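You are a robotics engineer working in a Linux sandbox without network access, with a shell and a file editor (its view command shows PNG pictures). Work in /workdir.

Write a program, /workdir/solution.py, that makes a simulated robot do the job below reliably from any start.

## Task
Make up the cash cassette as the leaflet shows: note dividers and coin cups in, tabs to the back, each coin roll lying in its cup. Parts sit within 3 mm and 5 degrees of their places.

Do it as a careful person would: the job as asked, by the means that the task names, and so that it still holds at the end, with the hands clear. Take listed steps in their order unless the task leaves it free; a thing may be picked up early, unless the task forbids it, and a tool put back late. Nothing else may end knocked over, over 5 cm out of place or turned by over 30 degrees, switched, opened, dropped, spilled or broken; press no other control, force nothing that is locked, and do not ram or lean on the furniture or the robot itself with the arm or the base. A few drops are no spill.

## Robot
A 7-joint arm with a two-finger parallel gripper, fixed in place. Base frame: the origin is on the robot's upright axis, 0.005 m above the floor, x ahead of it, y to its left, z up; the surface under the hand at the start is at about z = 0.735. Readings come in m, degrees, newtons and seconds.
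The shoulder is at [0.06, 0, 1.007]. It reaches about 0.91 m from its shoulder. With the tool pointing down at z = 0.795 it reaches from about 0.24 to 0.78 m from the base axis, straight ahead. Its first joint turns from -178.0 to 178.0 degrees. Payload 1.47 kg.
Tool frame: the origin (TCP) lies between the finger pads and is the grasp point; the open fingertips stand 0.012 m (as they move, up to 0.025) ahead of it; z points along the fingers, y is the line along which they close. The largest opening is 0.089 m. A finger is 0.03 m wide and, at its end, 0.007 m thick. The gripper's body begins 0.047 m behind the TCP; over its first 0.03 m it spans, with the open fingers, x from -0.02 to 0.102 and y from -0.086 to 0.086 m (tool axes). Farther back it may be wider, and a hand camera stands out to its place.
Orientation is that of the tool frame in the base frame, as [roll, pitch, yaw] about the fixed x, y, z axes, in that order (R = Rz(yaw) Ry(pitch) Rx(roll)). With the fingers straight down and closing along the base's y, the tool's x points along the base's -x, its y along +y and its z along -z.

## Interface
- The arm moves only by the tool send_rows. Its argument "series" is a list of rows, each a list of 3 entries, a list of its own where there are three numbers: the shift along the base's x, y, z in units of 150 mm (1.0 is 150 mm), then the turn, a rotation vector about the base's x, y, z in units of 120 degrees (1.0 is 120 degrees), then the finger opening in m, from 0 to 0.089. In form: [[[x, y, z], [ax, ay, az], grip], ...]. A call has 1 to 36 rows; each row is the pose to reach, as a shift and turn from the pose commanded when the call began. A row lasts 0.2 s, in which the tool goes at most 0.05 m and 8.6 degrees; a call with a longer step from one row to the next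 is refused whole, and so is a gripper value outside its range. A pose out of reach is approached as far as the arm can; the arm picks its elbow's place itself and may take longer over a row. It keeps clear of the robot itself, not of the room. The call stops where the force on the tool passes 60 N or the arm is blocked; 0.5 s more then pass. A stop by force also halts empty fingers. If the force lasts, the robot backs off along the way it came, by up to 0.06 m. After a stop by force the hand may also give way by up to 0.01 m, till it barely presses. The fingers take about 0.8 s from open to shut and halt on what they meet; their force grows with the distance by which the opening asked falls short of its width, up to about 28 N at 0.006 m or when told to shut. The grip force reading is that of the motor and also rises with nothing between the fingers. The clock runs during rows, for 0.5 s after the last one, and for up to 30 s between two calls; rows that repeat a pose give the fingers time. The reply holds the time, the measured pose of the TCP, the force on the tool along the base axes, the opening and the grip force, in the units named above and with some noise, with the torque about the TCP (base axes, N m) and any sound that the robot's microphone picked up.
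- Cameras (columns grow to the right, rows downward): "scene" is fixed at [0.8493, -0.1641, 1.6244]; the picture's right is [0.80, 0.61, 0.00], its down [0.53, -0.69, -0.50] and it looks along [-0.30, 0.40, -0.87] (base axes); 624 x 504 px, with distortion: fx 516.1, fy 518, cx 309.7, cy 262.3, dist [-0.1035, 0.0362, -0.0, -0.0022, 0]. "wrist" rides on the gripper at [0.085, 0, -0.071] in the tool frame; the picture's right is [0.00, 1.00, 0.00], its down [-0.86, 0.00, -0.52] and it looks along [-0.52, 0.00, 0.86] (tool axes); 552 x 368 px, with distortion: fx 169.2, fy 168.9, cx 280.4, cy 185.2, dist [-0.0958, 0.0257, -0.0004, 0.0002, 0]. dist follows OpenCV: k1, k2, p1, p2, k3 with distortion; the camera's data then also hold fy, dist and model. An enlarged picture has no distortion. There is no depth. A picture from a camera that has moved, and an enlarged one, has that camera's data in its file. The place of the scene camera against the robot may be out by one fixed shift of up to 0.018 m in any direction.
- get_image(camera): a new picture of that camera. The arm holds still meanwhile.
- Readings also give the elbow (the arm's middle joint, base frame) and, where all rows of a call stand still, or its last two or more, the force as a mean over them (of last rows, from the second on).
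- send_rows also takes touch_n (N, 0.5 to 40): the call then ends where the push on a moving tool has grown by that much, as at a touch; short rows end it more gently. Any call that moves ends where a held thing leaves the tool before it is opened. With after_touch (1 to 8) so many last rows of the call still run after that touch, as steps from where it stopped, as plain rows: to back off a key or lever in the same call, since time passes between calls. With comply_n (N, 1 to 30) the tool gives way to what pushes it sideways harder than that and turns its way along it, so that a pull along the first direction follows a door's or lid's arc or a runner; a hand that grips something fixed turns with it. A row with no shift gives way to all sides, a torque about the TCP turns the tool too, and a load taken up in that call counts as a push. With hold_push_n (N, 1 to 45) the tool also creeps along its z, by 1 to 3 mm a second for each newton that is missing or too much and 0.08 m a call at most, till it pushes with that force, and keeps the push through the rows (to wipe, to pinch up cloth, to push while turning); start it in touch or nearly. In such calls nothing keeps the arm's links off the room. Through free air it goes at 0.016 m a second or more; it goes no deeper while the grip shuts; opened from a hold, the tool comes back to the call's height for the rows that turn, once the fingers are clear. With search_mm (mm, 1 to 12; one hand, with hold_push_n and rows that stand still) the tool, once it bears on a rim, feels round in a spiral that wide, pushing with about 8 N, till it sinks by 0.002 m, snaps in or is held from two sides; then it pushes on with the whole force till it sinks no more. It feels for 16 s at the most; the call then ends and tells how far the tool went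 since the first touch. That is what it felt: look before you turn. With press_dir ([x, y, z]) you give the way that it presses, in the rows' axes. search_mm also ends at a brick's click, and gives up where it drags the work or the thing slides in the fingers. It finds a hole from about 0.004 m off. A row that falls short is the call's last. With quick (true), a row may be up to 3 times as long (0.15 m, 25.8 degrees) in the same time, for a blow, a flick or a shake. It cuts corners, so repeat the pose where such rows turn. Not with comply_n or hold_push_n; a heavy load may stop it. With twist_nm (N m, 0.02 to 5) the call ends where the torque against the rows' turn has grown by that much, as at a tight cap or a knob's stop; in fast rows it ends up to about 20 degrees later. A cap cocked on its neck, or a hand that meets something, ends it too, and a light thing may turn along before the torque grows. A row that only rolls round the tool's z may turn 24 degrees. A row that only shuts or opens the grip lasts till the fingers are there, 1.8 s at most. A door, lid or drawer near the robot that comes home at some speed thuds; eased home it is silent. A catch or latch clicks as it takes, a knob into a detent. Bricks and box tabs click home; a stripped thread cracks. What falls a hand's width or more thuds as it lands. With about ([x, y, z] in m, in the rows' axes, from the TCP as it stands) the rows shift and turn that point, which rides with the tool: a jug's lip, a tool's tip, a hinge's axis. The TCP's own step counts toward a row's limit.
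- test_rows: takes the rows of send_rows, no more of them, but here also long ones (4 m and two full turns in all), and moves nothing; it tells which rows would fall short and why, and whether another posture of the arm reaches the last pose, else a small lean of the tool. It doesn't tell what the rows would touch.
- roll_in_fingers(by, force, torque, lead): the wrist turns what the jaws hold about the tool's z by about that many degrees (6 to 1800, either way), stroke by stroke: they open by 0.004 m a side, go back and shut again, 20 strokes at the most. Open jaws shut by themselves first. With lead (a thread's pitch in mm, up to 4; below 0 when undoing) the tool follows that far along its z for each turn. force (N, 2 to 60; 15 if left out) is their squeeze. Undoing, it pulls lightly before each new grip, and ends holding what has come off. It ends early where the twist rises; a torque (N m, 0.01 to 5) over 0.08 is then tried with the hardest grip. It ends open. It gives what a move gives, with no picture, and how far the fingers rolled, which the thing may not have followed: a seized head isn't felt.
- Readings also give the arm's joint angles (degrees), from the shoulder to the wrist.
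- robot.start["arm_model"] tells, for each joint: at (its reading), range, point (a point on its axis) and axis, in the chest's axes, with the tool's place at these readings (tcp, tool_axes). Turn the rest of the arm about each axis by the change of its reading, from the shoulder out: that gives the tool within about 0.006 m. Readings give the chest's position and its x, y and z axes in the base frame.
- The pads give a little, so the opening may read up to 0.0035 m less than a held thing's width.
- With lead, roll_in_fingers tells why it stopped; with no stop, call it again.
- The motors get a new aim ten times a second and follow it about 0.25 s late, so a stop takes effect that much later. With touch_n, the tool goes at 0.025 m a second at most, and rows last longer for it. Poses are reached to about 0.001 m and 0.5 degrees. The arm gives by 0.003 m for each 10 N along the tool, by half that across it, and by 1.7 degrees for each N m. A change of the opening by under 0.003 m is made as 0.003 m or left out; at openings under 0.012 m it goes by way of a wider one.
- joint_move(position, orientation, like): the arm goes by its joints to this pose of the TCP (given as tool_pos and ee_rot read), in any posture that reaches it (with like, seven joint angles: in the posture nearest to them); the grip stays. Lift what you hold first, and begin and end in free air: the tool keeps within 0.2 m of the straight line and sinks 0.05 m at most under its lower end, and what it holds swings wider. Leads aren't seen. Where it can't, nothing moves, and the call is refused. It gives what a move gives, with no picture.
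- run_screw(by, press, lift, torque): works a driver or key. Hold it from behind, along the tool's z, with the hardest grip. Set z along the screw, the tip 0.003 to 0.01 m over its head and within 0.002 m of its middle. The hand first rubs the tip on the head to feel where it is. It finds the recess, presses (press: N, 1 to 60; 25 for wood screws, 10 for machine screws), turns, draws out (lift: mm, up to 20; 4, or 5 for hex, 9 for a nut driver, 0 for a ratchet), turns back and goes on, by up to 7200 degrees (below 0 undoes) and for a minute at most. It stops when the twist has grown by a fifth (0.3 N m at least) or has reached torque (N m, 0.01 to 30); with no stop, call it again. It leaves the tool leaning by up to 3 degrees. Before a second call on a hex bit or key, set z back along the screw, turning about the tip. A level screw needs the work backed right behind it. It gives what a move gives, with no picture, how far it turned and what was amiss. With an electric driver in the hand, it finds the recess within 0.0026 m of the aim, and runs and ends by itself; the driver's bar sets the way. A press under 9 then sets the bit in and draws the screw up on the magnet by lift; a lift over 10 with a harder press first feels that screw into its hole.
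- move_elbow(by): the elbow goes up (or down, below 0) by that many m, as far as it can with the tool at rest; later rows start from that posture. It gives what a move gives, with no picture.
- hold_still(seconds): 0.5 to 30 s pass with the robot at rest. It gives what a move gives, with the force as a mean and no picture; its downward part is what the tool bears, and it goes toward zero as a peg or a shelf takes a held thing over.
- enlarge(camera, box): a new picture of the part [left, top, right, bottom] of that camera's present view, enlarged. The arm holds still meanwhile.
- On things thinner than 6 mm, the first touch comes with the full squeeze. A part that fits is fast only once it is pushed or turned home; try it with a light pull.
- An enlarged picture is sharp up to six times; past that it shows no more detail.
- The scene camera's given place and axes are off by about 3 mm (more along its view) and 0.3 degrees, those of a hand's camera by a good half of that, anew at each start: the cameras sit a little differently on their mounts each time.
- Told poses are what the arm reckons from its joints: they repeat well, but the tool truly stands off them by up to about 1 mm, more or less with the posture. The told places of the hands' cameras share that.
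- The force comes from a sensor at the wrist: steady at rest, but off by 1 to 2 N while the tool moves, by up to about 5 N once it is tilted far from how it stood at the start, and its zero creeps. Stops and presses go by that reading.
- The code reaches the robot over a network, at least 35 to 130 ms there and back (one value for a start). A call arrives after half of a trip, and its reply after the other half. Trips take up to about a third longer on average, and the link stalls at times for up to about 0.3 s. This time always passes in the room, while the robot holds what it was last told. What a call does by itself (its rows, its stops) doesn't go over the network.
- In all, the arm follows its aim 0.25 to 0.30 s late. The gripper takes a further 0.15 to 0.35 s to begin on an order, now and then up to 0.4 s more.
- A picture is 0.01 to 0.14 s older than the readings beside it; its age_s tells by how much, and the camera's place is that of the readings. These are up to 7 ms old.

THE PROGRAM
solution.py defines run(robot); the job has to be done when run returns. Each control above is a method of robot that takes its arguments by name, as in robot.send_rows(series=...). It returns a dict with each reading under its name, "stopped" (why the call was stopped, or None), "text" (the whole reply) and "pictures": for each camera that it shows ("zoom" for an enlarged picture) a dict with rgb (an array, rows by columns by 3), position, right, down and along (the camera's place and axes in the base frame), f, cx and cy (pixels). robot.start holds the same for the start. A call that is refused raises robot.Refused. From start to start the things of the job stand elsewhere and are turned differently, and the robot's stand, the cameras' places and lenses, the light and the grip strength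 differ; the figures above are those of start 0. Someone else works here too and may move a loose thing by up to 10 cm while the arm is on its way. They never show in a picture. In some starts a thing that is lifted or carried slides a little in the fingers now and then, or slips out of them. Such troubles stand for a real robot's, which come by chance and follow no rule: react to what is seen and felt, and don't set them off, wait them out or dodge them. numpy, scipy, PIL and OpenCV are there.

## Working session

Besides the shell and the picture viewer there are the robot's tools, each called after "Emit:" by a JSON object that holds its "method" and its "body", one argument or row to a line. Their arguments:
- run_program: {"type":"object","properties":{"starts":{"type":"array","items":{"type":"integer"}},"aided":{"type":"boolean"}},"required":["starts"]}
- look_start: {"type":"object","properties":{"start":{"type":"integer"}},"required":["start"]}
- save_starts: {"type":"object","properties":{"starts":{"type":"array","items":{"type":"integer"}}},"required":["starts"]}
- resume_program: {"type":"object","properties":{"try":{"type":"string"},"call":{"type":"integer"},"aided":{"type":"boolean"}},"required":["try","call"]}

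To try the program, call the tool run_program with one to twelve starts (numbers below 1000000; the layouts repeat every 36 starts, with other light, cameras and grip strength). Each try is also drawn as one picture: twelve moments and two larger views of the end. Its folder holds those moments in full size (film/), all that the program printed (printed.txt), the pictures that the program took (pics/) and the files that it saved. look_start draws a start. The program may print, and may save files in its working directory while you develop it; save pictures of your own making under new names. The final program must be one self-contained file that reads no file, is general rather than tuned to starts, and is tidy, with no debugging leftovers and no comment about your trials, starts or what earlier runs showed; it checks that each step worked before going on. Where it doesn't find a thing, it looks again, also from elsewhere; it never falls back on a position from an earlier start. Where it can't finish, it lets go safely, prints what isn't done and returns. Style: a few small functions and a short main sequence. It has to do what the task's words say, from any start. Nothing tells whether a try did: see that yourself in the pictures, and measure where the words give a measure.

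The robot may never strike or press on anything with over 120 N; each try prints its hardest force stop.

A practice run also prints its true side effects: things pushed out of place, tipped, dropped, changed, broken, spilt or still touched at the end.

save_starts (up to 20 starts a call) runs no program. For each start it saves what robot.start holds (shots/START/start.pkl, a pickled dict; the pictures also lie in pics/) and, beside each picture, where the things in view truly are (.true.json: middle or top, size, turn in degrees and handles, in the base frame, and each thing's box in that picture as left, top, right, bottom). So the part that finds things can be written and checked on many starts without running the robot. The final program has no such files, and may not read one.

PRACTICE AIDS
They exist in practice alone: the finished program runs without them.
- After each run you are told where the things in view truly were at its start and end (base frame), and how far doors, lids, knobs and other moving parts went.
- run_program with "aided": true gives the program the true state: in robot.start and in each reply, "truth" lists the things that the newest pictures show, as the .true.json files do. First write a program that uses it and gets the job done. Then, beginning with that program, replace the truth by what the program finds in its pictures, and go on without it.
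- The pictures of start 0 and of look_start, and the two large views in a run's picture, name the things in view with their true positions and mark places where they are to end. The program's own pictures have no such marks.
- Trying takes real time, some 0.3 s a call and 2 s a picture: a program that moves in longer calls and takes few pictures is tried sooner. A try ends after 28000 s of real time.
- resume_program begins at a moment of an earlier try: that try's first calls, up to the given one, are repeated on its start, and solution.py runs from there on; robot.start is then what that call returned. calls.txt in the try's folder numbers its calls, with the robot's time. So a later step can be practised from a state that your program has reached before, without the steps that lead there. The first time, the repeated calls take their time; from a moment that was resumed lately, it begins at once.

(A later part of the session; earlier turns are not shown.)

```bash
cd /workdir && sed -n 330,900p main.py
```

```text
    return np.clip((values - low) / (high - low), 0, 1)


def camera_pose(picture):
    pose = shift(*np.array(picture["position"]) * 1000)
    pose[:3, :3] = Rotation.from_matrix(np.c_[picture["right"], picture["down"], picture["along"]]).as_matrix()
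    return pose


class Light:
    """What grey looks like in the hand camera, and how saturated the table top is beside it."""

    def __init__(self):
        self.grey, self.table = np.ones(3, np.float32), 0.2

    def measure(self, view, cassette):
        inside = view.silhouette(cassette.solid())
        self.grey = np.median(view.rgb[inside], axis=0)
        table = np.median(view.rgb[view.silhouette(cassette.solid(120)) & ~inside], axis=0) / self.grey
        self.table = np.ptp(table) / table.max()


class View:
    """An undistorted picture, its camera, and the hand as it stood."""

    def __init__(self, picture, camera, hand, light):
        self.rgb = cv2.GaussianBlur(picture["rgb"].astype(np.float32), (0, 0), 0.7)
        self.tone = np.log(self.rgb + 30)
        self.eye, self.axes = camera[:3, 3], camera[:3, :3].T
        self.f, self.centre = picture["f"], np.array([picture["cx"], picture["cy"]])
        self.size, self.hand, self.light = np.array(self.rgb.shape[1::-1]), hand, light

    def project(self, points):
        local = (points - self.eye) @ self.axes.T
        return local[..., :2] / np.maximum(local[..., 2:], 1) * self.f + self.centre

    def at_height(self, pixels, z):
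        rays = np.c_[(pixels - self.centre) / self.f, np.ones(len(pixels))] @ self.axes
        return self.eye + rays * (z - self.eye[2]) / np.minimum(rays[:, 2:], -1e-3)

    def shows(self, points, blockers):
        pixels = self.project(points)
        shown = ((pixels > 4) & (pixels < self.size - 5)).all(1)
        shown[shown] = ~Solid.join([self.hand, *blockers]).hides(points[shown], self.eye)
        return shown

    def likeness(self, colour):
        """For each pixel, from 0 to 1, how much it has this colour."""
        hue, saturation, value = cv2.split(cv2.cvtColor(self.rgb / self.light.grey, cv2.COLOR_RGB2HSV))
        value /= np.percentile(value[::4, ::4], 70)
        if colour in HUES:
            middle, spread, least = HUES[colour]
            return (ramp(abs(wrap(hue - middle)), spread, 0.7 * spread) * ramp(saturation, 0.8 * least, 1.1 * least)
                    * ramp(value, 0.06, 0.12))
        if colour == "black":
            return ramp(value, 0.68, 0.52)
        return ramp(saturation / self.light.table, 0.8, 0.6) * ramp(value, 0.12, 0.22)

    def silhouette(self, solid):
        mask = np.zeros(self.rgb.shape[:2], np.uint8)
        for corners in solid.corners().reshape(-1, 8, 3):
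            if ((corners - self.eye) @ self.axes[2]).min() > 5:
                cv2.fillConvexPoly(mask, cv2.convexHull(self.project(corners).round().astype(np.int32)), 1)
        return mask > 0

    def across_edges(self, points, directions, reach):
        """Contrast at whole pixels across each edge, and the pixels it crosses per mm that its point moves."""
        pixels = self.project(points)
        along = unit(self.project(points + 0.1 * directions) - pixels)
        across = along[:, ::-1] * [-1, 1]
        line = pixels[:, None] + across[:, None] * np.arange(-reach - 0.5, reach + 1)[:, None]
        line = np.clip([line + k * along[:, None] for k in (-1.5, 0, 1.5)], 0, self.size - 1)
        contrast = norm(np.diff(sample(self.tone, line).mean(0), axis=1), axis=2)
        inward = -((pixels - self.centre) * across).sum(1) / self.f
        depth = (points - self.eye) @ self.axes[2]
        return contrast, np.c_[across, inward] @ self.axes * (self.f / depth)[:, None]


def edge_evidence(shape, pose, views, blockers, axes, reach):
    """Contrast across the visible edges, and how they move with a shift, turn and resizing in these axes."""
    contrasts, slopes = [np.zeros((0, 2 * reach + 1))], [np.zeros((0, 7))]
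    for view in views:
        points, directions = shape.edges(apply(inv(pose), view.eye))
        points, directions = apply(pose, points), directions @ pose[:3, :3].T
        shown = view.shows(points, blockers)
        if shown.any():
            contrast, lever = view.across_edges(points[shown], directions[shown], reach)
            arm = points[shown] - pose[:3, 3]
            contrasts.append(contrast)
            slopes.append(np.c_[lever @ axes, np.radians(np.cross(arm, lever) @ axes), (lever * arm).sum(1)])
    return np.vstack(contrasts), np.vstack(slopes)


def best_jump(contrast, slopes, free):
    """The change of three pose values that lays the most edges on contrast."""
    reach = contrast.shape[1] // 2
    every = slice(None, None, 1 + len(slopes) // 300)
    steps = np.mgrid[(slice(-reach + 2, reach - 1),) * 3].reshape(3, -1).T
    jumps = steps / (abs(slopes[:, free]).max(0) + 1e-6)
    columns = np.clip(np.rint(slopes[every, free] @ jumps.T).astype(int) + reach, 0, 2 * reach)
    merit = np.take_along_axis((contrast / (contrast + 0.12))[every], columns, 1).mean(0)
    change = np.zeros(7)
    change[free] = jumps[np.argmax(merit - 0.0005 * norm(steps, axis=1))]
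    return change


def nearest_edges(contrast):
    """For each profile, the offset in pixels of the contrast peak near its middle, and its clearness."""
    offsets = np.arange(1, contrast.shape[1] - 1) - contrast.shape[1] // 2
    left, middle, right = contrast[:, :-2], contrast[:, 1:-1], contrast[:, 2:]
    peaks = middle * ((middle >= left) & (middle > right))
    pick = np.arange(len(peaks)), (np.sqrt(peaks) * np.exp(-offsets ** 2 / 6)).argmax(1)
    fine = 0.5 * (left - right)[pick] / np.minimum((left + right - 2 * middle)[pick], -1e-6)
    return offsets[pick[1]] + np.clip(fine, -1, 1), ramp(peaks[pick], 0.012, 0.05)


def fit(shape, pose, views, freedom, blockers=(), axes=np.eye(3), searches=([0, 1, 5],)):
    """Lay the shape's edges on the pictures'. Returns the pose and the share of its edges that match."""
    freedom, total, support = np.array(freedom, float), np.zeros(7), 0.0
    for free in list(searches) + [None] * 6:
        contrast, slopes = edge_evidence(shape, pose, views, blockers, axes, 11 if free else 4)
        if len(contrast) < 25:
            return pose, 0.0
        if free:
            change = best_jump(contrast, slopes, free)
        else:
            offsets, clear = nearest_edges(contrast)
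            support = np.mean(clear * ramp(abs(offsets), 1.5, 0.7))
            weights = clear / (1 + offsets ** 2) ** 2 * min(1.0, 150 / len(clear))
            scaled = slopes * freedom
            step = np.linalg.solve(scaled.T * weights @ scaled + np.eye(7), scaled.T @ (weights * offsets) - total)
            total, change = total + step, step * freedom
        moved = turn(*axes @ change[3:6]) @ pose @ np.diag([1 + change[6]] * 3 + [1])
        moved[:3, 3] = pose[:3, 3] + axes @ change[:3]
        pose = moved
    return pose, support


def cover(shape, places, turns, view, likeness):
    """How well the shape fills a patch of its colour, for every place and turn."""
    inside = grid(np.linspace(-0.8, 0.8, 4), np.linspace(-0.9, 0.9, 5), (-0.5, 0.8)) * shape.half
    ring = grid(np.linspace(-1, 1, 7), np.linspace(-1, 1, 7), (0,))
    ring = ring[abs(ring).max(1) == 1] * (shape.half + 0.12 * shape.half.max() + 4)
    points = places[:, None, None] + np.vstack([inside, ring]) @ turns[:, :3, :3].transpose(0, 2, 1)
    values = sample(likeness, view.project(points))
    return values[..., :len(inside)].mean(2) - 0.8 * values[..., len(inside):].mean(2)


def guesses(shape, view, likeness, z, count=3):
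    """The likeliest upright poses at height z, each a good way from the others."""
    stride = max(1, round(0.08 * shape.half.max() * view.f / (view.eye[2] - z)))
    places = view.at_height(np.argwhere(cv2.blur(likeness, (5, 5))[::stride, ::stride] > 0.3)[:, ::-1] * stride, z)
    places = places[(norm(places[:, :2], axis=1) > 300) & (norm(places[:, :2], axis=1) < 1100)]
    if not len(places):
        return []
    turns = np.array([turn(z=angle) for angle in range(0, 180, 10)])
    merit, found = np.vstack([cover(shape, p, turns, view, likeness) for p in np.array_split(places, 1 + len(places) // 500)]), []
    while len(found) < count and merit.max() > 0.15:
        i, j = np.unravel_index(merit.argmax(), merit.shape)
        found.append((shift(*places[i]) @ turns[j], merit[i, j]))
        merit[norm(places - places[i], axis=1) < 0.6 * shape.half.max()] = 0
    return found


# ---------------------------------------------------------------- the arm

def heading(tool):
    """The tool's turn about the vertical, from the one that has the camera on the far side."""
    return wrap(bearing(tool[:3, 1]) - bearing(tool[:3, 3] - SHOULDER) + 90)


def in_reach(tool):
    along = tool[:3, 2]
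    flange = tool[:3, 3] - 247 * along - SHOULDER
    wrist = norm(flange - 76 * unit(flange - (flange @ along) * along))
    return 230 < wrist < 638 and abs(heading(tool)) < 135 and along[2] < -0.5


def between(a, b, step=40):
    """Poses on the straight way from a to b, turning the way round that keeps the wrist in its range."""
    places = [pose[:3, 3] for pose in (a, b)]
    spin = heading(b) - heading(a) + wrap(bearing(places[1] - SHOULDER) - bearing(places[0] - SHOULDER))
    lean = turn_between(a, turn(z=-spin) @ b)
    count = int(max(norm(places[1] - places[0]) / step, (abs(spin) + norm(lean)) / 7.5)) + 1
    return [shift(*places[0] + t * (places[1] - places[0])) @ turn(z=t * spin) @ turn(*t * lean) @ shift(*-places[0]) @ a
            for t in np.arange(1, count + 1) / count]


class Arm:
    """Moves the hand and takes pictures with its camera."""

    def __init__(self, robot):
        self.robot, self.correction, self.light = robot, np.eye(4), Light()
        self.read(robot.start)
        self.aim, self.opening = self.pose, min(self.width, 89)
        self.mount = inv(self.pose) @ camera_pose(robot.start["pictures"]["wrist"])

    def read(self, reply):
        self.pose = shift(*np.array(reply["tool_pos"]) * 1000)
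        self.pose[:3, :3] = Rotation.from_euler("xyz", reply["ee_rot"], degrees=True).as_matrix()
        self.width, self.joints = reply["gripper_width"] * 1000, reply["joint angles"]

    def follow(self, poses, **options):
        """Go through the poses; False if the arm was stopped on the way."""
        for first in range(0, len(poses), 20):
            rows = [[((pose[:3, 3] - self.aim[:3, 3]) / 150).tolist(), (turn_between(self.aim, pose) / 120).tolist(),
                     self.opening / 1000] for pose in poses[first:first + 20]]
            reply = self.robot.send_rows(series=rows, **options)
            self.read(reply)
            if reply["stopped"] or "out of reach" in reply["text"]:
                self.aim = self.pose
                return False
            self.aim = poses[first + len(rows) - 1]
        return True

    def move(self, *goals):
        way = [pose for a, b in chain(self.aim, *goals) for pose in between(a, b) + [b]]
        if not self.follow(way) or not close_to(self.pose, goals[-1], 5, 3):
            raise Trouble("the arm did not get where it was sent")

    def creep(self, goal, step=5):
        """Go slowly and stop at a touch; returns how far from the goal it ended."""
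        self.follow(between(self.aim, goal, step), touch_n=8)
        return norm(self.aim[:3, 3] - goal[:3, 3])

    def grip(self, opening):
        self.opening = min(opening, 89)
        self.follow([self.aim])

    def swing_to(self, tool):
        """Go by the joints, to the posture with the elbow up and the wrist in the middle of its range."""
        angles = Rotation.from_matrix(tool[:3, :3]).as_euler("xyz", degrees=True)
        self.read(self.robot.joint_move(position=(tool[:3, 3] / 1000).tolist(), orientation=angles.tolist(),
                                        like=[bearing(tool[:3, 3] - SHOULDER), -20, 0, 130, 0, 40, 0]))
        self.aim = tool if close_to(self.pose, tool, 2, 1) else self.pose

    def looking_down(self, eye):
        """The tool's pose that has the camera at this pose's origin, with its y axis up in the picture."""
        return eye @ pointing_down(CAMERA_TILT) @ shift(*-self.mount[:3, 3])

    def picture(self, box):
        picture = self.robot.enlarge(camera="wrist", box=box)["pictures"]["zoom"]
        self.pose = camera_pose(picture) @ inv(self.mount)
        hand = hand_solid(round(self.width)).at(self.pose, 0.5)
        return View(picture, camera_pose(picture) @ self.correction, hand, self.light)

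    def look_from(self, eye, box=WIDE):
        self.move(self.looking_down(eye))
        return self.picture(box)

    def calibrate(self, eyes):
        """Correct the camera's place on the hand by where it sees the fingers."""
        self.opening = 40
        for eye in eyes:
            view = self.look_from(eye, NEAR)
            view.hand = Solid.of([])
            seen, support = fit(finger_shape(self.width), self.pose, [view], (5, 5, 5, 0, 0, 0, 0),
                                axes=view.axes.T, searches=([0, 1, 2],) * 3)
            if support > 0.8:
                self.correction = self.correction @ shift(*view.axes @ (self.pose - seen)[:3, 3])
                return
        raise Trouble("the hand camera does not show the fingers clearly")


# ---------------------------------------------------------------- the desk

def spot_cassette(view):
    """The cassette's rough pose, with its scale in it, or None."""
    tries = [(None, 0.7)]
    for scale in (0.93, 1.0, 1.07):
        shape = cassette_shape(scale)
        for (guess, _), side in itertools.product(guesses(shape, view, view.likeness("black"), TABLE_GUESS + 35, 1),
                                                  (0, 180)):
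            pose, support = fit(shape, shift(z=-35) @ guess @ turn(z=side), [view], (30, 30, 0, 0, 0, 20, 0.05),
                                searches=([0, 1, 5], [0, 1, 6]))
            tries.append((pose @ np.diag([scale] * 3 + [1]), support))
    return max(tries, key=lambda t: t[1])[0]


def seek_cassette(arm):
    """Look down where the scene camera is aimed, then to either side of that."""
    scene = camera_pose(arm.robot.start["pictures"]["scene"])
    middle = bearing(scene[:3, 3] + scene[:3, 2] * (TABLE_GUESS - scene[2, 3]) / scene[2, 2])
    for aside in (0, 25, -25, 55, -55):
        arm.swing_to(arm.looking_down(turn(z=middle + aside - 90) @ shift(0, 480, TABLE_GUESS + 420)))
        pose = spot_cassette(arm.picture(WIDE))
        if pose is not None:
            return pose
    raise Trouble("the cassette is not in sight")


def brightness(thing, views):
    return np.median(np.concatenate([view.rgb[view.silhouette(thing.solid())] / np.median(view.rgb) for view in views]))


def unscaled(pose):
    return pose @ np.diag([1 / norm(pose[:3, 0])] * 3 + [1])


class Desk:
    """Where the things are. A thing whose pose is None has to be looked for."""

    def __init__(self, arm):
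        self.arm, rough = arm, seek_cassette(arm)
        self.middle = unscaled(rough)
        arm.calibrate([self.middle @ shift(x, -90, 240) for x in (0, -150, 150)])
        views = self.overview()
        pose, _ = fit(cassette_shape(1.0), rough, views, UNSIZED, axes=self.middle[:3, :3],
                      searches=([1, 2, 6], [0, 1, 5]))
        self.scale, self.middle, self.table = norm(pose[:3, 0]), unscaled(pose), pose[2, 3]
        self.cassette = Thing("cassette", "black", cassette_shape(self.scale), pose=self.middle)
        arm.light.measure(views[1], self.cassette)
        self.dividers, self.cups, self.rolls = make_parts(self.scale)
        self.parts = self.dividers + self.cups + self.rolls
        self.find_missing(views)
        stands = sorted((d.pose for d in self.dividers if d.pose is not None), key=lambda p: norm(p[:2, 3]))
        for divider, stand in itertools.zip_longest(self.dividers, stands):
            divider.pose = stand
        leaflet = Solid.of([(-260, 260, 0, 30, 0, 350)]).at(self.middle @ shift(y=100 * self.scale) @ turn(x=-18))
        self.fixed = [leaflet, Solid.of([(-900, 900, -400, 600, -50, -3)]).at(self.middle)]
        self.fixed += [Solid.of([(-15, 15, -50, 50, -39, -23)], self.scale).at(stand) for stand in stands]

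    def overview(self):
        self.arm.opening = 89
        ahead = shift(*SHOULDER[:2], self.middle[2, 3]) @ turn(z=bearing(self.middle[:3, 3] - SHOULDER) - 90)
        spots = (-300, 400), (-150, 620), (170, 620), (320, 400)
        return [self.arm.look_from(ahead @ shift(x, y, 350)) for x, y in spots]

    def solids(self, but=None, grow=0.0):
        return [t.solid(grow) for t in [self.cassette] + self.parts if t is not but and t.pose is not None]

    def obstacles(self, but=None):
        return Solid.join(self.fixed + self.solids(but))

    def match(self, thing, pose, views, freedom=RESTING, **options):
        """Fit a thing from this pose; returns its pose and how well its edges and colour agree, or None if hidden."""
        blockers = self.solids(thing, 0.7)
        body = grid(*[np.linspace(-0.8, 0.8, 7)] * 2, (0.6,)) * thing.shape.half + [0, 0, 30 * (thing is self.cassette)]
        if max(view.shows(apply(pose, body), blockers).mean() for view in views) < (0.1 if thing is self.cassette else 0.6):
            return pose, None
        pose, support = fit(thing.shape, pose, views, freedom, blockers, **options)
        body = apply(pose, body)
        fill = np.concatenate([sample(view.likeness(thing.colour), view.project(body))[view.shows(body, blockers)]
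                               for view in views] + [[0]]).mean()
        return thing.shape.tidy(pose), support * (1 if thing is self.cassette else ramp(fill, 0.15, 0.4))

    def track(self, views):
        """Refine the poses of the things in view, and forget those of things that are gone."""
        for thing in [self.cassette] + self.parts:
            if thing.pose is not None and thing is not self.held:
                pose, score = self.match(thing, thing.pose, views)
                if score is not None:
                    thing.pose = pose if score > 0.45 else None

    def find(self, part, views):
        alike = [t.solid(2) for t in [self.cassette] + self.parts if t.pose is not None
                 and (t.colour == part.colour or t.colour not in HUES and part.colour not in HUES)]
        found, best = [], (None, 0.45)
        for view in views:
            likeness = view.likeness(part.colour) * ~view.silhouette(Solid.join([view.hand] + alike))
            found += guesses(part.shape, view, likeness, self.table + part.rest)
        for guess, _ in sorted(found, key=lambda f: -f[1])[:6]:
            for side in (0, 180):
                pose, score = self.match(part, guess @ turn(z=side), views, searches=([0, 1, 5],) * 2)
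                best = max(best, (pose, score or 0), key=lambda b: b[1])
            if best[1] > 0.65:
                break
        return best[0]

    def find_missing(self, views):
        missing = [part for part in self.parts if part.pose is None]
        for part in missing:
            part.pose = self.find(part, views)
        for grey, white in (self.cups[-2:], self.rolls[-2:]):
            if all(part in missing and part.pose is not None for part in (grey, white)):
                if brightness(grey, views) > brightness(white, views):
                    grey.pose, white.pose = (at_height(b.pose, self.table + a.rest) for a, b in ((grey, white), (white, grey)))

    def go_home(self):
        self.arm.follow(between(self.arm.aim, at_height(self.arm.aim, self.table + 220)))
        self.arm.swing_to(self.arm.looking_down(self.middle @ shift(0, -100, 330)))

    def survey(self):
        self.go_home()
        views = self.overview()
        self.track(views)
        self.find_missing(views)

    def complete(self):
        return all(thing.pose is not None or thing in self.gone for thing in [self.cassette] + self.parts)

    def seats(self, part):
        return [self.cassette.pose @ part.seat @ turn(z=side) for side in ((0,) if part in self.cups else (0, 180))]

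    def seated(self, part):
        return part.pose is not None and any(close_to(part.pose, seat, 3 if part not in self.rolls else 8, 5) for seat in self.seats(part))

    held = None
    gone = ()


# ---------------------------------------------------------------- planning

@dataclass
class Plan:
    grasp: Grasp
    opening: float
    goal: np.ndarray
    drop: float
    cost: float


def release_opening(grasp):
    return max(12.5, grasp.width + 5)


def least_lift(solids, obstacles, margin, heights):
    """The first of the heights at which all the solids clear the obstacles, or None."""
    moving = Solid.join(solids)
    return next((h for h in heights if moving.at(shift(z=h)).gap(obstacles, margin + 1) >= margin), None)


def plan_move(desk, part, goals):
    """The grasp with the most room both where the part is and at one of the goals."""
    best, everything, others = None, desk.obstacles(), desk.obstacles(but=part)
    for grasp, goal in itertools.product(sorted(part.grasps, key=lambda g: g.cost), goals):
        if best and grasp.cost >= best.cost:
            break
        start, end = part.pose @ grasp.tool, goal @ grasp.tool
        if not (in_reach(start) and in_reach(end)):
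            continue
        openings = [max(12.5, grasp.width + extra) for extra in (4, 6, 9, 12, 16)]
        room, opening = max((hand_solid(o).at(start).gap(everything, 6), o) for o in openings)
        drop = least_lift([hand_solid(release_opening(grasp)).at(end)], others, 2, np.arange(0.5, 19))
        if room > -2 and drop is not None:
            cost = grasp.cost + (6 - room) ** 2 / 5 + drop / 5
            if not best or cost < best.cost:
                best = Plan(grasp, opening, goal, drop, cost)
    if not best:
        raise Trouble("there is no room to grasp it")
    return best


def at_height(pose, z):
    return shift(z=z - pose[2, 3]) @ pose


def travel(arm, desk, stops, load=None):
    """Go up, over everything by way of the stops, and stay above the last one."""
    moving = Solid.join([hand_solid(arm.opening)] + ([load] if load else []))
    level = [at_height(pose, desk.table) for pose in (arm.aim, *stops)]
    swept = [moving.at(pose) for a, b in chain(*level) for pose in [a] + between(a, b, 20)]
    height = desk.table + (least_lift(swept, desk.obstacles(desk.held), 12, range(30 if load else 125, 250, 5)) or 250)
    way = [at_height(pose, height) for pose in level]
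    arm.move(*way[int(arm.aim[2, 3] > height):])


# ---------------------------------------------------------------- the job

def check_hold(arm, grasp):
    if not grasp.width - min(3.5, 0.6 * grasp.width) < arm.width < grasp.width + 3:
        raise Trouble("it is not between the fingers")


def pick(arm, desk, part, plan):
    if arm.joints[5] < 0 or abs(arm.joints[2]) > 35 or abs(arm.joints[4]) > 90:
        desk.go_home()
    arm.opening = plan.opening
    travel(arm, desk, [part.pose @ plan.grasp.tool])
    desk.track([arm.picture(NEAR)])
    if not desk.complete():
        raise Trouble("something has been moved")
    tool = part.pose @ plan.grasp.tool
    arm.move(at_height(tool, arm.aim[2, 3]))
    if arm.creep(tool) > 3:
        raise Trouble("the fingers met something on the way down")
    arm.grip(0)
    arm.picture(NEAR)
    check_hold(arm, plan.grasp)
    desk.held = part


def place(arm, desk, part, plan):
    held, goal = inv(plan.grasp.tool), inv(desk.cassette.pose) @ plan.goal
    stops = [plan.goal @ plan.grasp.tool]
    if part in desk.rolls:
        stops.insert(0, shift(*-115 * desk.cassette.pose[:3, 1]) @ stops[0])
    travel(arm, desk, stops, part.shape.solid.at(held))
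    above = arm.aim
    for _ in range(4):
        check_hold(arm, plan.grasp)
        view = arm.picture(NEAR)
        part.pose, support = fit(part.shape, arm.pose @ held, [view], HELD, axes=arm.pose[:3, :3], searches=([0, 2, 4],) * (0 if part in desk.dividers else 2))
        part.pose = part.shape.tidy(part.pose)
        held = inv(arm.pose) @ part.pose
        desk.track([view])
        tool = desk.cassette.pose @ goal @ inv(held)
        arm.move(at_height(tool, above[2, 3]))
        if arm.creep(shift(z=plan.drop) @ tool) < 3:
            break
        arm.move(at_height(arm.aim, above[2, 3]))
    else:
        raise Trouble("it does not go in")
    arm.grip(release_opening(plan.grasp))
    desk.held, part.pose = None, desk.cassette.pose @ goal
    arm.move(at_height(arm.aim, desk.table + 125))
    desk.track([arm.picture(NEAR)])


def install(arm, desk, part):
    for _ in range(3):
        try:
            if not desk.complete():
                desk.survey()
                desk.gone = [p for p in desk.parts if p.pose is None]
            if desk.seated(part):
                return
            if part.pose is None:
                raise Trouble("it is not in sight")
            plan = plan_move(desk, part, desk.seats(part))
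            pick(arm, desk, part, plan)
            place(arm, desk, part, plan)
        except Trouble as trouble:
            print(f"{part.name}: {trouble}")
            arm.grip(max(arm.opening, arm.width + 8, 12.5))
            if desk.held:
                desk.held, part.pose = None, None


def run(robot):
    arm = Arm(robot)
    desk = Desk(arm)
    for part in desk.parts:
        install(arm, desk, part)
        if not desk.seated(part) and part in desk.cups: break
    desk.survey()
    print("Not done:", [part.name for part in desk.parts if not desk.seated(part)])
```

```bash
cd /workdir && cat harness.py build.sh ed.py sm.py lg.py; ls; ls runs
```

```text
# ======================= dev harness
import pickle, time, traceback
np.set_printoptions(precision=1, suppress=True, linewidth=220)
_LOG = []
_S = {}
def _rel(a, b):
    d = inv(a) @ b
    return np.r_[d[:3, 3], Rotation.from_matrix(d[:3, :3]).as_rotvec(degrees=True)]
def _state():
    d = _S.get("desk")
    if d is None or not hasattr(d, "parts"): return None
    return {t.name: None if t.pose is None else t.pose.copy() for t in [d.cassette] + d.parts}
class _Robot:
    def __init__(s, r): s.r = r; s.start = r.start; s.Refused = r.Refused; s.n = 0
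    def __getattr__(s, k):
        def f(**kw):
            s.n += 1
            if _LOG and "after" not in _LOG[-1]: _LOG[-1]["after"] = _state()
            r = getattr(s.r, k)(**kw); s.last = r
            if "tool_pos" in r:
                _S["clock"] = r["clock"]
                print(f"  #{s.n} {k} n={len(kw.get('series', []))} {'T' if 'touch_n' in kw else ''} t={r['clock']} p={np.array(r['tool_pos'])*1000} F={r['contact_force']} M={r['ft_torque']} g={r['gripper_width']*1000:.1f} q={np.round(r['joint angles']).astype(int)}", r["stopped"] or "")
                extra = [l for l in r["text"].splitlines() if any(w in l.lower() for w in ("sound", "reach", "thud", "left", "slip", "click", "heard"))]
                if extra: print("    TEXT", extra)
            return r
        return f
def _wrap(owner, name, before=None, after=None):
    old = owner[name] if isinstance(owner, dict) else getattr(owner, name)
    def new(*a, **k):
        b = before(*a, **k) if before else None
        r = old(*a, **k)
        if after: after(r, b, *a, **k)
        return r
    if isinstance(owner, dict): owner[name] = new
    else: setattr(owner, name, new)
def _pic(v, b, arm, *a):
    p = dict(arm.robot.last["pictures"]["zoom"]); p["png"] = cv2.imencode(".png", p.pop("rgb"))[1]
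    d = _S.get("desk")
    _LOG.append(dict(pic=p, pose=arm.pose, aim=arm.aim, width=arm.width, corr=arm.correction, truth=arm.robot.last.get("truth"), before=_state(),
                     call=arm.robot.n, held=getattr(getattr(d, "held", None), "name", None), part=_S.get("part"), clock=_S.get("clock")))
    print(f"  #{arm.robot.n} PIC {len(_LOG)-1} pose-aim {np.r_[arm.pose[:3,3]-arm.aim[:3,3], turn_between(arm.aim, arm.pose)]}")
_wrap(Arm, "picture", after=_pic)
_wrap(Desk, "__init__", before=lambda d, *a: _S.update(desk=d), after=lambda r, b, d, *a: print("DESK", d.scale, d.table, d.arm.correction[:3, 3], d.arm.light.grey, d.arm.light.table, "missing", [p.name for p in d.parts if p.pose is None]))
def _match(r, b, d, thing, pose, *a, **k):
    if r[1] is not None and _S.get("tracking"):
        e = _rel(pose, r[0])
        if r[1] < 0.55 or abs(e).max() > 2 or thing.name in (_S.get("part"), "cassette"): print(f"      track {thing.name} {r[1]:.2f} {e}", "LOST" * bool(r[1] <= 0.45))
_wrap(Desk, "match", after=_match)
_wrap(Desk, "track", before=lambda *a, **k: _S.update(tracking=1), after=lambda *a, **k: _S.update(tracking=0))
def _plan(p, b, d, part, *a, **k):
    t = p.grasp.tool
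    print(f"  PLAN {part.name} at {(inv(d.middle) @ part.pose)[:3, 3]} tcp {t[:3, 3]} z {np.round(t[:3, 2], 2).tolist()} w {p.grasp.width:.1f} open {p.opening:.1f} drop {p.drop} cost {p.cost:.1f}")
_wrap(globals(), "plan_move", after=_plan)
_wrap(globals(), "install", before=lambda a, d, p: (_S.update(part=p.name), print("== ", p.name, _S.get("clock"))),
      after=lambda r, b, a, d, p: print("RESULT", p.name, d.seated(p), None if p.pose is None or d.cassette.pose is None else min((_rel(s, p.pose) for s in d.seats(p)), key=norm)))
def _fit(r, b, shape, pose, views, freedom, *a, **k):
    if freedom is HELD: print(f"      held {r[1]:.2f} {_rel(pose, r[0])}")
_wrap(globals(), "fit", after=_fit)
_run = run
def run(robot):
    t = time.process_time()
    try: _run(_Robot(robot))
    except Exception: print("CRASH", traceback.format_exc())
    d = _S.get("desk")
    pickle.dump(dict(log=_LOG, end=_state(), **{k: getattr(d, k, None) for k in ("scale", "table", "middle")}, light=vars(d.arm.light) if d else None, fixed=[(x.centres, x.axes, x.halves) for x in getattr(d, "fixed", [])]), open("log.pkl", "wb"))
    print("END cpu", round(time.process_time() - t), "clock", _S.get("clock"))
    print("\n" * 3000)
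cat main.py harness.py $1 > solution.py && python3 -c "import solution"
class Ed:
    def __init__(s,f='main.py'): s.f=f;s.s=open(f).read()
    def __call__(s,a,b):
        assert s.s.count(a)>=1,a
        s.s=s.s.replace(a,b);open(s.f,'w').write(s.s)
    def span(s,a,z,b):
        i=s.s.index(a);j=s.s.index(z,i) if z else len(s.s);s.s=s.s[:i]+b+s.s[j:];open(s.f,'w').write(s.s)
import sys,glob,re
for f in sorted(glob.glob(f'runs/{sys.argv[1]}*/printed.txt')):
    print('#####',f[5:-12]);part='';ev=[];pic=0
    for l in open(f):
        l=l.strip()
        if l.startswith('=='): part=l[3:].rsplit(' ',1)[0].strip();ev=[]
        elif ' PIC ' in l: pic=l.split()[2]
        elif l.startswith('TEXT'): ev.append(f'[{call}]'+('SLIP' if 'left the tool' in l else re.sub(r'.*\(row \d+: ','',l)[:34]))
        elif l.startswith('#'):
            call=l.split()[0]
            if 'stopped' in l and 'left the' not in l: ev.append(f'[{call}]'+('touch' if 'as was asked' in l else l[l.index('stopped'):][:50]))
        elif 'LOST' in l: ev.append(f'p{pic} lost '+l[6:l.index('[')-1].replace(part,'it'))
        elif l.startswith('held'):
            v=[float(x) for x in re.findall(r'-?\d+\.\d*',l)]
            if v[0]<.6 or max(map(abs,v[1:]))>2.5: ev.append(f'p{pic} '+re.sub(' +',' ',l))
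        elif l.startswith('RESULT'):
            if ev or 'True' not in l: print(' ',re.sub(' +',' ',l[7:]),'|','; '.join(ev)[:int(sys.argv[2]) if len(sys.argv)>2 else 400])
            ev=[]
        elif part and l.startswith(part+':'): ev.append(l[len(part)+2:][:26].upper())
        elif l.startswith(('CRASH','Not done','END','FINAL','The cassette')) or l.startswith('DESK') and '[]' not in l: print(' ',l[:150],*ev);ev=[]
from main import *
import main,pickle,glob,sys,time
from mont import mont
np.set_printoptions(precision=1,suppress=True,linewidth=220)
def rel(a,b):
    d=inv(a)@b;return np.r_[d[:3,3],Rotation.from_matrix(d[:3,:3]).as_rotvec(degrees=True)]
def draw(v,items,k=2):
    im=cv2.resize(np.clip(v.rgb*1.3,0,255).astype(np.uint8),None,fx=k,fy=k,interpolation=cv2.INTER_CUBIC)
    items=[(s,q) for s,q in items if q is not None]
    for sh,pose in items:
        P,_=sh.edges(apply(inv(pose),v.eye));P=apply(pose,P);P=P[v.shows(P,[s.solid.at(q) for s,q in items if q is not pose])]
        for x,y in (v.project(P)+.5)*k-.5: im[int(round(y)),int(round(x))]=(255,0,255)
    return im
class Run:
    def __init__(s,name):
        s.dir=sorted(glob.glob(f'runs/*{name}'))[-1];s.d=pickle.load(open(s.dir+'/log.pkl','rb'));s.L=s.d['log']
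        s.light=Light();vars(s.light).update(s.d['light'])
    def view(s,i):
        e=s.L[i];p=dict(e['pic']);p['rgb']=cv2.imdecode(p['png'],1)
        return View(p,camera_pose(p)@e['corr'],hand_solid(round(e['width'])).at(e['pose'],.5),s.light)
    def desk(s,i,when='before'):
        d=Desk.__new__(Desk);d.scale,d.table,d.middle=s.d['scale'],s.d['table'],s.d['middle']
        d.cassette=Thing('cassette','black',cassette_shape(d.scale));d.dividers,d.cups,d.rolls=make_parts(d.scale);d.parts=d.dividers+d.cups+d.rolls
        st=s.L[i].get(when) or s.d['end'];d.held=None
        for t in [d.cassette]+d.parts:
            t.pose=st[t.name]
            if t.name==s.L[i]['held']: d.held=t
        d.fixed=[Solid(*x) for x in s.d.get('fixed',[])];return d
    def show(s,idx,cols=3,k=1,over=True,out='v/a.png'):
        ims=[]
        for i in idx:
            d=s.desk(i,'after');im=draw(s.view(i),[(t.shape,t.pose) for t in [d.cassette]+d.parts] if over else [],k)
            cv2.putText(im,f"{i} #{s.L[i]['call']}",(3,14),0,.5,(255,255,0));ims.append(im)
        mont(ims,out,cols)
    def truth(s,i,word):
        return [(t['name'],t['centre'],t['yaw'],t['tilt'],t['foot_top_z']) for t in s.L[i]['truth'] if word in t['name']]
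if __name__=='__main__':
    Run(sys.argv[1]).show([int(a) for a in sys.argv[2].split(',')],*[eval(a) for a in sys.argv[3:]])
build.sh
col.py
dev.py
ed.py
explib.py
fit2.py
fit3.py
fit4.py
fit5.py
fitcas.py
harness.py
kin.py
lg.py
main.py
main_v0.py
mont.py
pics
runs
shapefit.py
shots
slide.py
sm.py
solution.py
start0
t1.py
t2.py
t3.py
t4.py
t5.py
t6.py
v
003_start7
004_start7
005_start7
006_start7
007_start36
007_start37
007_start39
007_start40
007_start41
007_start42
007_start45
007_start49
007_start54
007_start62
007_start65
007_start70
008_start37
008_start41
008_start45
009_start38
009_start41
009_start43
009_start44
009_start45
009_start46
009_start47
009_start48
```

View /workdir/start0/pics/000_scene.png

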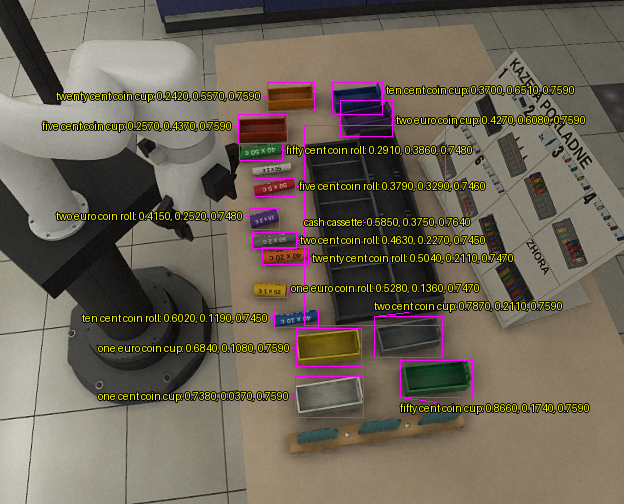

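```bash
cd /workdir && cat t2.py dev.py mont.py; ls shots | wc -l; ls runs/009_start45; python3 sm.py 009 200; python3 lg.py 009_start45 0,1,2,3,4,5
```

```text
from main import *
import main,dev,pickle,time,sys
from mont import mont
np.set_printoptions(precision=1,suppress=True,linewidth=220)
cal=pickle.load(open('v/cal.pkl','rb'))
NAMES=dict(zip(['two euro','one euro','fifty cent','twenty cent','ten cent','five cent','two cent','one cent'],range(8)))
LIGHT=Light()
def toolof(p):
    T=np.eye(4);T[:3,:3]=p['tool_R'];T[:3,3]=p['tool_p']*1000;return T
def mk(p,corr=np.eye(4)):
    return View(p,camera_pose(p)@corr,hand_solid(round(p['grip']*1000)).at(toolof(p),.5),LIGHT)
def draw(v,items,k=2,blockers=()):
    im=cv2.resize(np.clip(v.rgb*1.3,0,255).astype(np.uint8),None,fx=k,fy=k,interpolation=cv2.INTER_CUBIC)
    for sh,pose in items:
        if pose is None: continue
        P,_=sh.edges(apply(inv(pose),v.eye));P=apply(pose,P);P=P[v.shows(P,[s.solid.at(q) for s,q in items if s is not sh and q is not None])]
        for x,y in (v.project(P)+.5)*k-.5: im[int(round(y)):int(round(y))+2,int(round(x)):int(round(x))+2]=(0,255,0)
    return im
class FakeArm:
    light=LIGHT
    def calibrate(s,e): pass
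def desk_of(f):
    L=pickle.load(open(f,'rb'))
    v=mk(L[4]);v.hand=Solid.of([]);T=toolof(L[4])
    seen,sup=fit(finger_shape(L[4]['grip']*1000),T,[v],(5,5,5,0,0,0,0),axes=v.axes.T,searches=([0,1,2],)*3)
    corr=shift(*v.axes@(T-seen)[:3,3])
    main.seek_cassette=lambda arm:spot_cassette(mk(L[1]))
    V=[mk(L[k],corr) for k in(2,1,3)]
    Desk.overview=lambda s:V
    return Desk(FakeArm()),L,V,corr
if __name__=='__main__':
  for f in cal:
    t=time.time();d,L,V,corr=desk_of(f);t=time.time()-t
    T={t['name']:t for t in L[0]['truth']};c=T['cash cassette']
    E=[]
    for n,x in T.items():
        if 'coin' not in n: continue
        th=(d.cups if n.endswith('cup') else d.rolls)[NAMES[n.split(' coin')[0]]]
        if th.pose is not None:
            e=norm(th.pose[:2,3]-np.array(x['centre'][:2])*1000);E.append(e)
            if e>4 or (n.endswith('cup') and th.pose[:3,1]@d.middle[:3,1]<0): print('   BAD',n,round(e))
    print(f[5:16],round(t,1),'z',round(d.table-c['foot_top_z'][0]*1000,1),'err',np.round(np.median(E),1),'scores',*[ '--' if p.pose is None else round(d.match(p,p.pose,V)[1]*100) for p in d.parts])
    if len(sys.argv)>1 and sys.argv[1] in f: mont([draw(v,[(p.shape,p.pose) for p in d.parts]) for v in V],'v/a.png',2,.8)
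import json,pickle,numpy as np,cv2,glob,os
from PIL import Image
def start(s): return pickle.load(open(f'/workdir/shots/{s}/start.pkl','rb'))
def truth(s):
    T={}
    for c in ['scene','wrist']:
        for t in json.load(open(f'/workdir/shots/{s}/pics/000_{c}.true.json'))['things']: T[t['name']]=t
    return T
def loadpic(f):
    p=json.load(open(f[:-4]+'.json'))
    for k in ('position','right','down','along','dist'):
        if k in p: p[k]=np.array(p[k],float)
    p['rgb']=np.array(Image.open(f).convert('RGB'))
    return p
def KD(p): return np.array([[p['f'],0,p['cx']],[0,p.get('fy',p['f']),p['cy']],[0,0,1.]]),np.array(p.get('dist',np.zeros(5)),float)
def Rc(p): return np.array([p['right'],p['down'],p['along']])
def proj(p,X):
    X=np.asarray(X,float);c=(X-p['position'])@Rc(p).T
    x=c[...,0]/c[...,2];y=c[...,1]/c[...,2]
    K,d=KD(p);r=x*x+y*y;g=1+d[0]*r+d[1]*r*r
    xd=x*g+2*d[2]*x*y+d[3]*(r+2*x*x);yd=y*g+d[2]*(r+2*y*y)+2*d[3]*x*y
    return np.stack([K[0,0]*xd+K[0,2],K[1,1]*yd+K[1,2]],-1)
def ray(p,px):
    K,d=KD(p);n=cv2.undistortPoints(np.asarray(px,float).reshape(-1,1,2),K,d).reshape(-1,2)
    return np.c_[n,np.ones(len(n))]@Rc(p)
def onz(p,px,z):
    r=ray(p,px);return p['position']+r*((z-p['position'][2])/r[:,2:3])
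def Rz(a):
    a=np.radians(a);return np.array([[np.cos(a),-np.sin(a),0],[np.sin(a),np.cos(a),0],[0,0,1]])
import sys
from PIL import Image
def mont(files,out,cols=3,scale=1):
    ims=[Image.open(f).convert('RGB') if isinstance(f,str) else Image.fromarray(f) for f in files]
    if scale!=1: ims=[i.resize((int(i.width*scale),int(i.height*scale)),Image.LANCZOS) for i in ims]
    w=max(i.width for i in ims);h=max(i.height for i in ims)
    rows=(len(ims)+cols-1)//cols
    W=Image.new('RGB',(w*min(cols,len(ims)),h*rows))
    for k,i in enumerate(ims): W.paste(i,((k%cols)*w,(k//cols)*h))
    W.save(out)
if __name__=='__main__':
    mont(sys.argv[4:],sys.argv[1],int(sys.argv[2]),float(sys.argv[3]))
36
calls.txt
film
film.png
log.pkl
pics
printed.txt
solution.py
##### 009_start38
  note divider 2 False None | p12 held 0.90 [-0. -0.2 4. 0.2 -0. -0. ]; [#35]touch; [#39]touch; [#43]touch; [#47]touch; IT DOES NOT GO IN; IT IS NOT IN SIGHT; IT IS NOT IN SIGHT
  2 euro cup True [-0.3 0.3 0.1 0.1 0.1 -0. ] | p26 held 0.89 [ 0. 0.1 -3.2 0.4 -0. -0.1]
  20 cent cup False [ 2.2 -7.5 -6.1 -0.2 -0.3 -178.6] | [#129]touch; p39 held 0.91 [ 0. -2.7 0.2 0.5 -0. 0.1]; [#133]touch; [#137]touch; p41 held 0.86 [ 0. 3. -0. 0.8 -0.1 -0. ]; [#141]touch; IT DOES NOT GO IN; p46 lost it 0.41; SOMETHING HAS BEEN MOVED; I
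  Not done: ['note divider 2', '20 cent cup', '10 cent cup', '5 cent cup', '2 cent cup', '1 cent cup', '2 euro roll', '1 euro roll', '50 cent roll', '20
  END cpu 24 clock 285.9
##### 009_start41
  50 cent cup False [424.2 29.8 -6.7 0.7 0.5 171.5] | IT IS NOT BETWEEN THE FING; IT IS NOT BETWEEN THE FING; IT IS NOT BETWEEN THE FING
  Not done: ['note divider 1', '50 cent cup', '20 cent cup', '10 cent cup', '5 cent cup', '2 cent cup', '1 cent cup', '2 euro roll', '1 euro roll', '50 
  END cpu 16 clock 189.6
##### 009_start43
  note divider 3 True [ 0.3 -2.8 0.7 -0.2 -0.3 0.1] | p16 held 0.89 [-0.1 -1.8 2.7 -3.6 0.2 0.1]; [#48]touch; [#52]touch; [#56]touch; [#60]touch; IT DOES NOT GO IN; p26 held 0.72 [-0. -5.3 6.3 -5.7 0.1 -0. ]
  2 euro cup False None | [#92]SLIP; THE ARM DID NOT GET WHERE ; IT IS NOT BETWEEN THE FING; p36 lost it 0.35; SOMETHING HAS BEEN MOVED
  Not done: ['note divider 3', '2 euro cup', '1 euro cup', '50 cent cup', '20 cent cup', '10 cent cup', '5 cent cup', '2 cent cup', '1 cent cup', '2 eur
  END cpu 17 clock 193.7
##### 009_start44
  note divider 3 False None | p20 held 0.91 [-0. -1.8 -1.5 -4.5 0.1 -0. ]; [#61]touch; [#65]touch; [#69]touch; [#73]touch; IT DOES NOT GO IN; p28 lost it 0.22; SOMETHING HAS BEEN MOVED; p33 lost it 0.29; SOMETHING HAS BEEN MOVED
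  20 cent cup True [-0.7 -0.1 0. 0. -0.1 0.1] | p52 held 0.87 [ 0.1 -2.8 0.3 -0.2 -0.1 -0. ]; p52 lost note divider 3 0.42; [#164]touch; p53 held 0.87 [ 0. 2.8 0.1 0.6 -0. -0. ]; [#168]touch; [#172]touch
  10 cent cup False [ 1.4 8. -5.6 -0.1 -0. -8.9] | p61 lost it 0.00; SOMETHING HAS BEEN MOVED; [#212]touch; [#216]touch; [#220]touch; [#224]touch; IT DOES NOT GO IN; p76 lost note divider 3 0.44; SOMETHING HAS BEEN MOVED
  Not done: ['note divider 3', '10 cent cup', '5 cent cup', '2 cent cup', '1 cent cup', '2 euro roll', '1 euro roll', '50 cent roll', '20 cent roll', '1
  END cpu 28 clock 404.1
##### 009_start45
  note divider 3 False None | p16 held 0.92 [-0.1 -3.4 1.8 -5.3 0.2 0.1]; [#48]touch; [#52]touch; [#56]touch; [#60]touch; IT DOES NOT GO IN; p24 lost it 0.16; SOMETHING HAS BEEN MOVED; p29 lost it 0.07; SOMETHING HAS BEEN MOVED
  10 cent cup True [-0.6 -0.3 0. 0. -0. 0.4] | p52 lost note divider 3 0.27
  5 cent cup True [-0.7 0.2 0.2 -0.1 0.1 0.3] | p60 lost note divider 3 0.13; p60 lost 50 cent cup 0.44
  2 cent cup False [-21.4 199.4 -7.1 -0.2 -0. -96.4] | [#210]touch; [#214]touch; [#218]touch; [#222]touch; IT DOES NOT GO IN; THERE IS NO ROOM TO GRASP ; THERE IS NO ROOM TO GRASP 
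  Not done: ['note divider 3', '50 cent cup', '2 cent cup', '1 cent cup', '2 euro roll', '1 euro roll', '50 cent roll', '20 cent roll', '10 cent roll', 
  END cpu 28 clock 417.3
##### 009_start46
  note divider 2 False None | p13 lost it 0.28; IT IS NOT IN SIGHT; IT IS NOT IN SIGHT
  note divider 3 False None | p20 held 0.91 [0. 2.2 1.8 4.9 0. 0. ]; [#60]touch; [#64]touch; [#68]touch; [#72]touch; IT DOES NOT GO IN; IT IS NOT IN SIGHT; IT IS NOT IN SIGHT
  2 euro cup False None | p30 lost 50 cent roll 0.00; [#96]touch; [#100]touch; [#104]touch; [#108]touch; IT DOES NOT GO IN; IT IS NOT IN SIGHT; IT IS NOT IN SIGHT
  Not done: ['note divider 2', 'note divider 3', '2 euro cup', '1 euro cup', '50 cent cup', '20 cent cup', '10 cent cup', '5 cent cup', '2 cent cup', '1
  END cpu 26 clock 202.6
##### 009_start47
  DESK 1.04900755017968 738.1831967085193 [-0.7  2.2 -3.2] [37.  35.  36.5] 0.19083636 missing ['5 cent cup']
  20 cent cup True [-0.2 -0.2 -0.3 -0.1 -0.1 -0.1] | [#116]touch
  5 cent cup False None | IT IS NOT IN SIGHT; IT IS NOT IN SIGHT; IT IS NOT IN SIGHT
  Not done: ['5 cent cup', '2 cent cup', '1 cent cup', '2 euro roll', '1 euro roll', '50 cent roll', '20 cent roll', '10 cent roll', '5 cent roll', '2 c
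  END cpu 17 clock 255.9
##### 009_start48
  DESK 0.9996962598476816 737.2242012974021 [ 1.2  0.5 -0.6] [41.3 42.3 44.2] 0.21611077 missing ['5 cent roll']
  note divider 2 False None | [#44]SLIP; THE ARM DID NOT GET WHERE ; IT IS NOT IN SIGHT; IT IS NOT IN SIGHT
  note divider 3 False None | p22 held 0.93 [ 0. 2.6 -2.2 5.2 -0.1 0. ]; [#69]touch; [#73]touch; [#77]touch; [#81]touch; IT DOES NOT GO IN; IT IS NOT IN SIGHT; IT IS NOT IN SIGHT
  2 euro cup True [-0.1 0.1 -1. 0. -0.2 0.3] | [#107]touch
  50 cent cup False [412.9 119.2 -9.1 -0.3 -0.4 19.3] | [#131]touch; THE FINGERS MET SOMETHING ; [#138]touch; THE FINGERS MET SOMETHING ; [#143]touch; THE FINGERS MET SOMETHING 
  Not done: ['note divider 1', 'note divider 2', 'note divider 3', '50 cent cup', '20 cent cup', '10 cent cup', '5 cent cup', '2 cent cup', '1 cent cup' p45 lost note divider 2 0.45
  END cpu 20 clock 262.1
```

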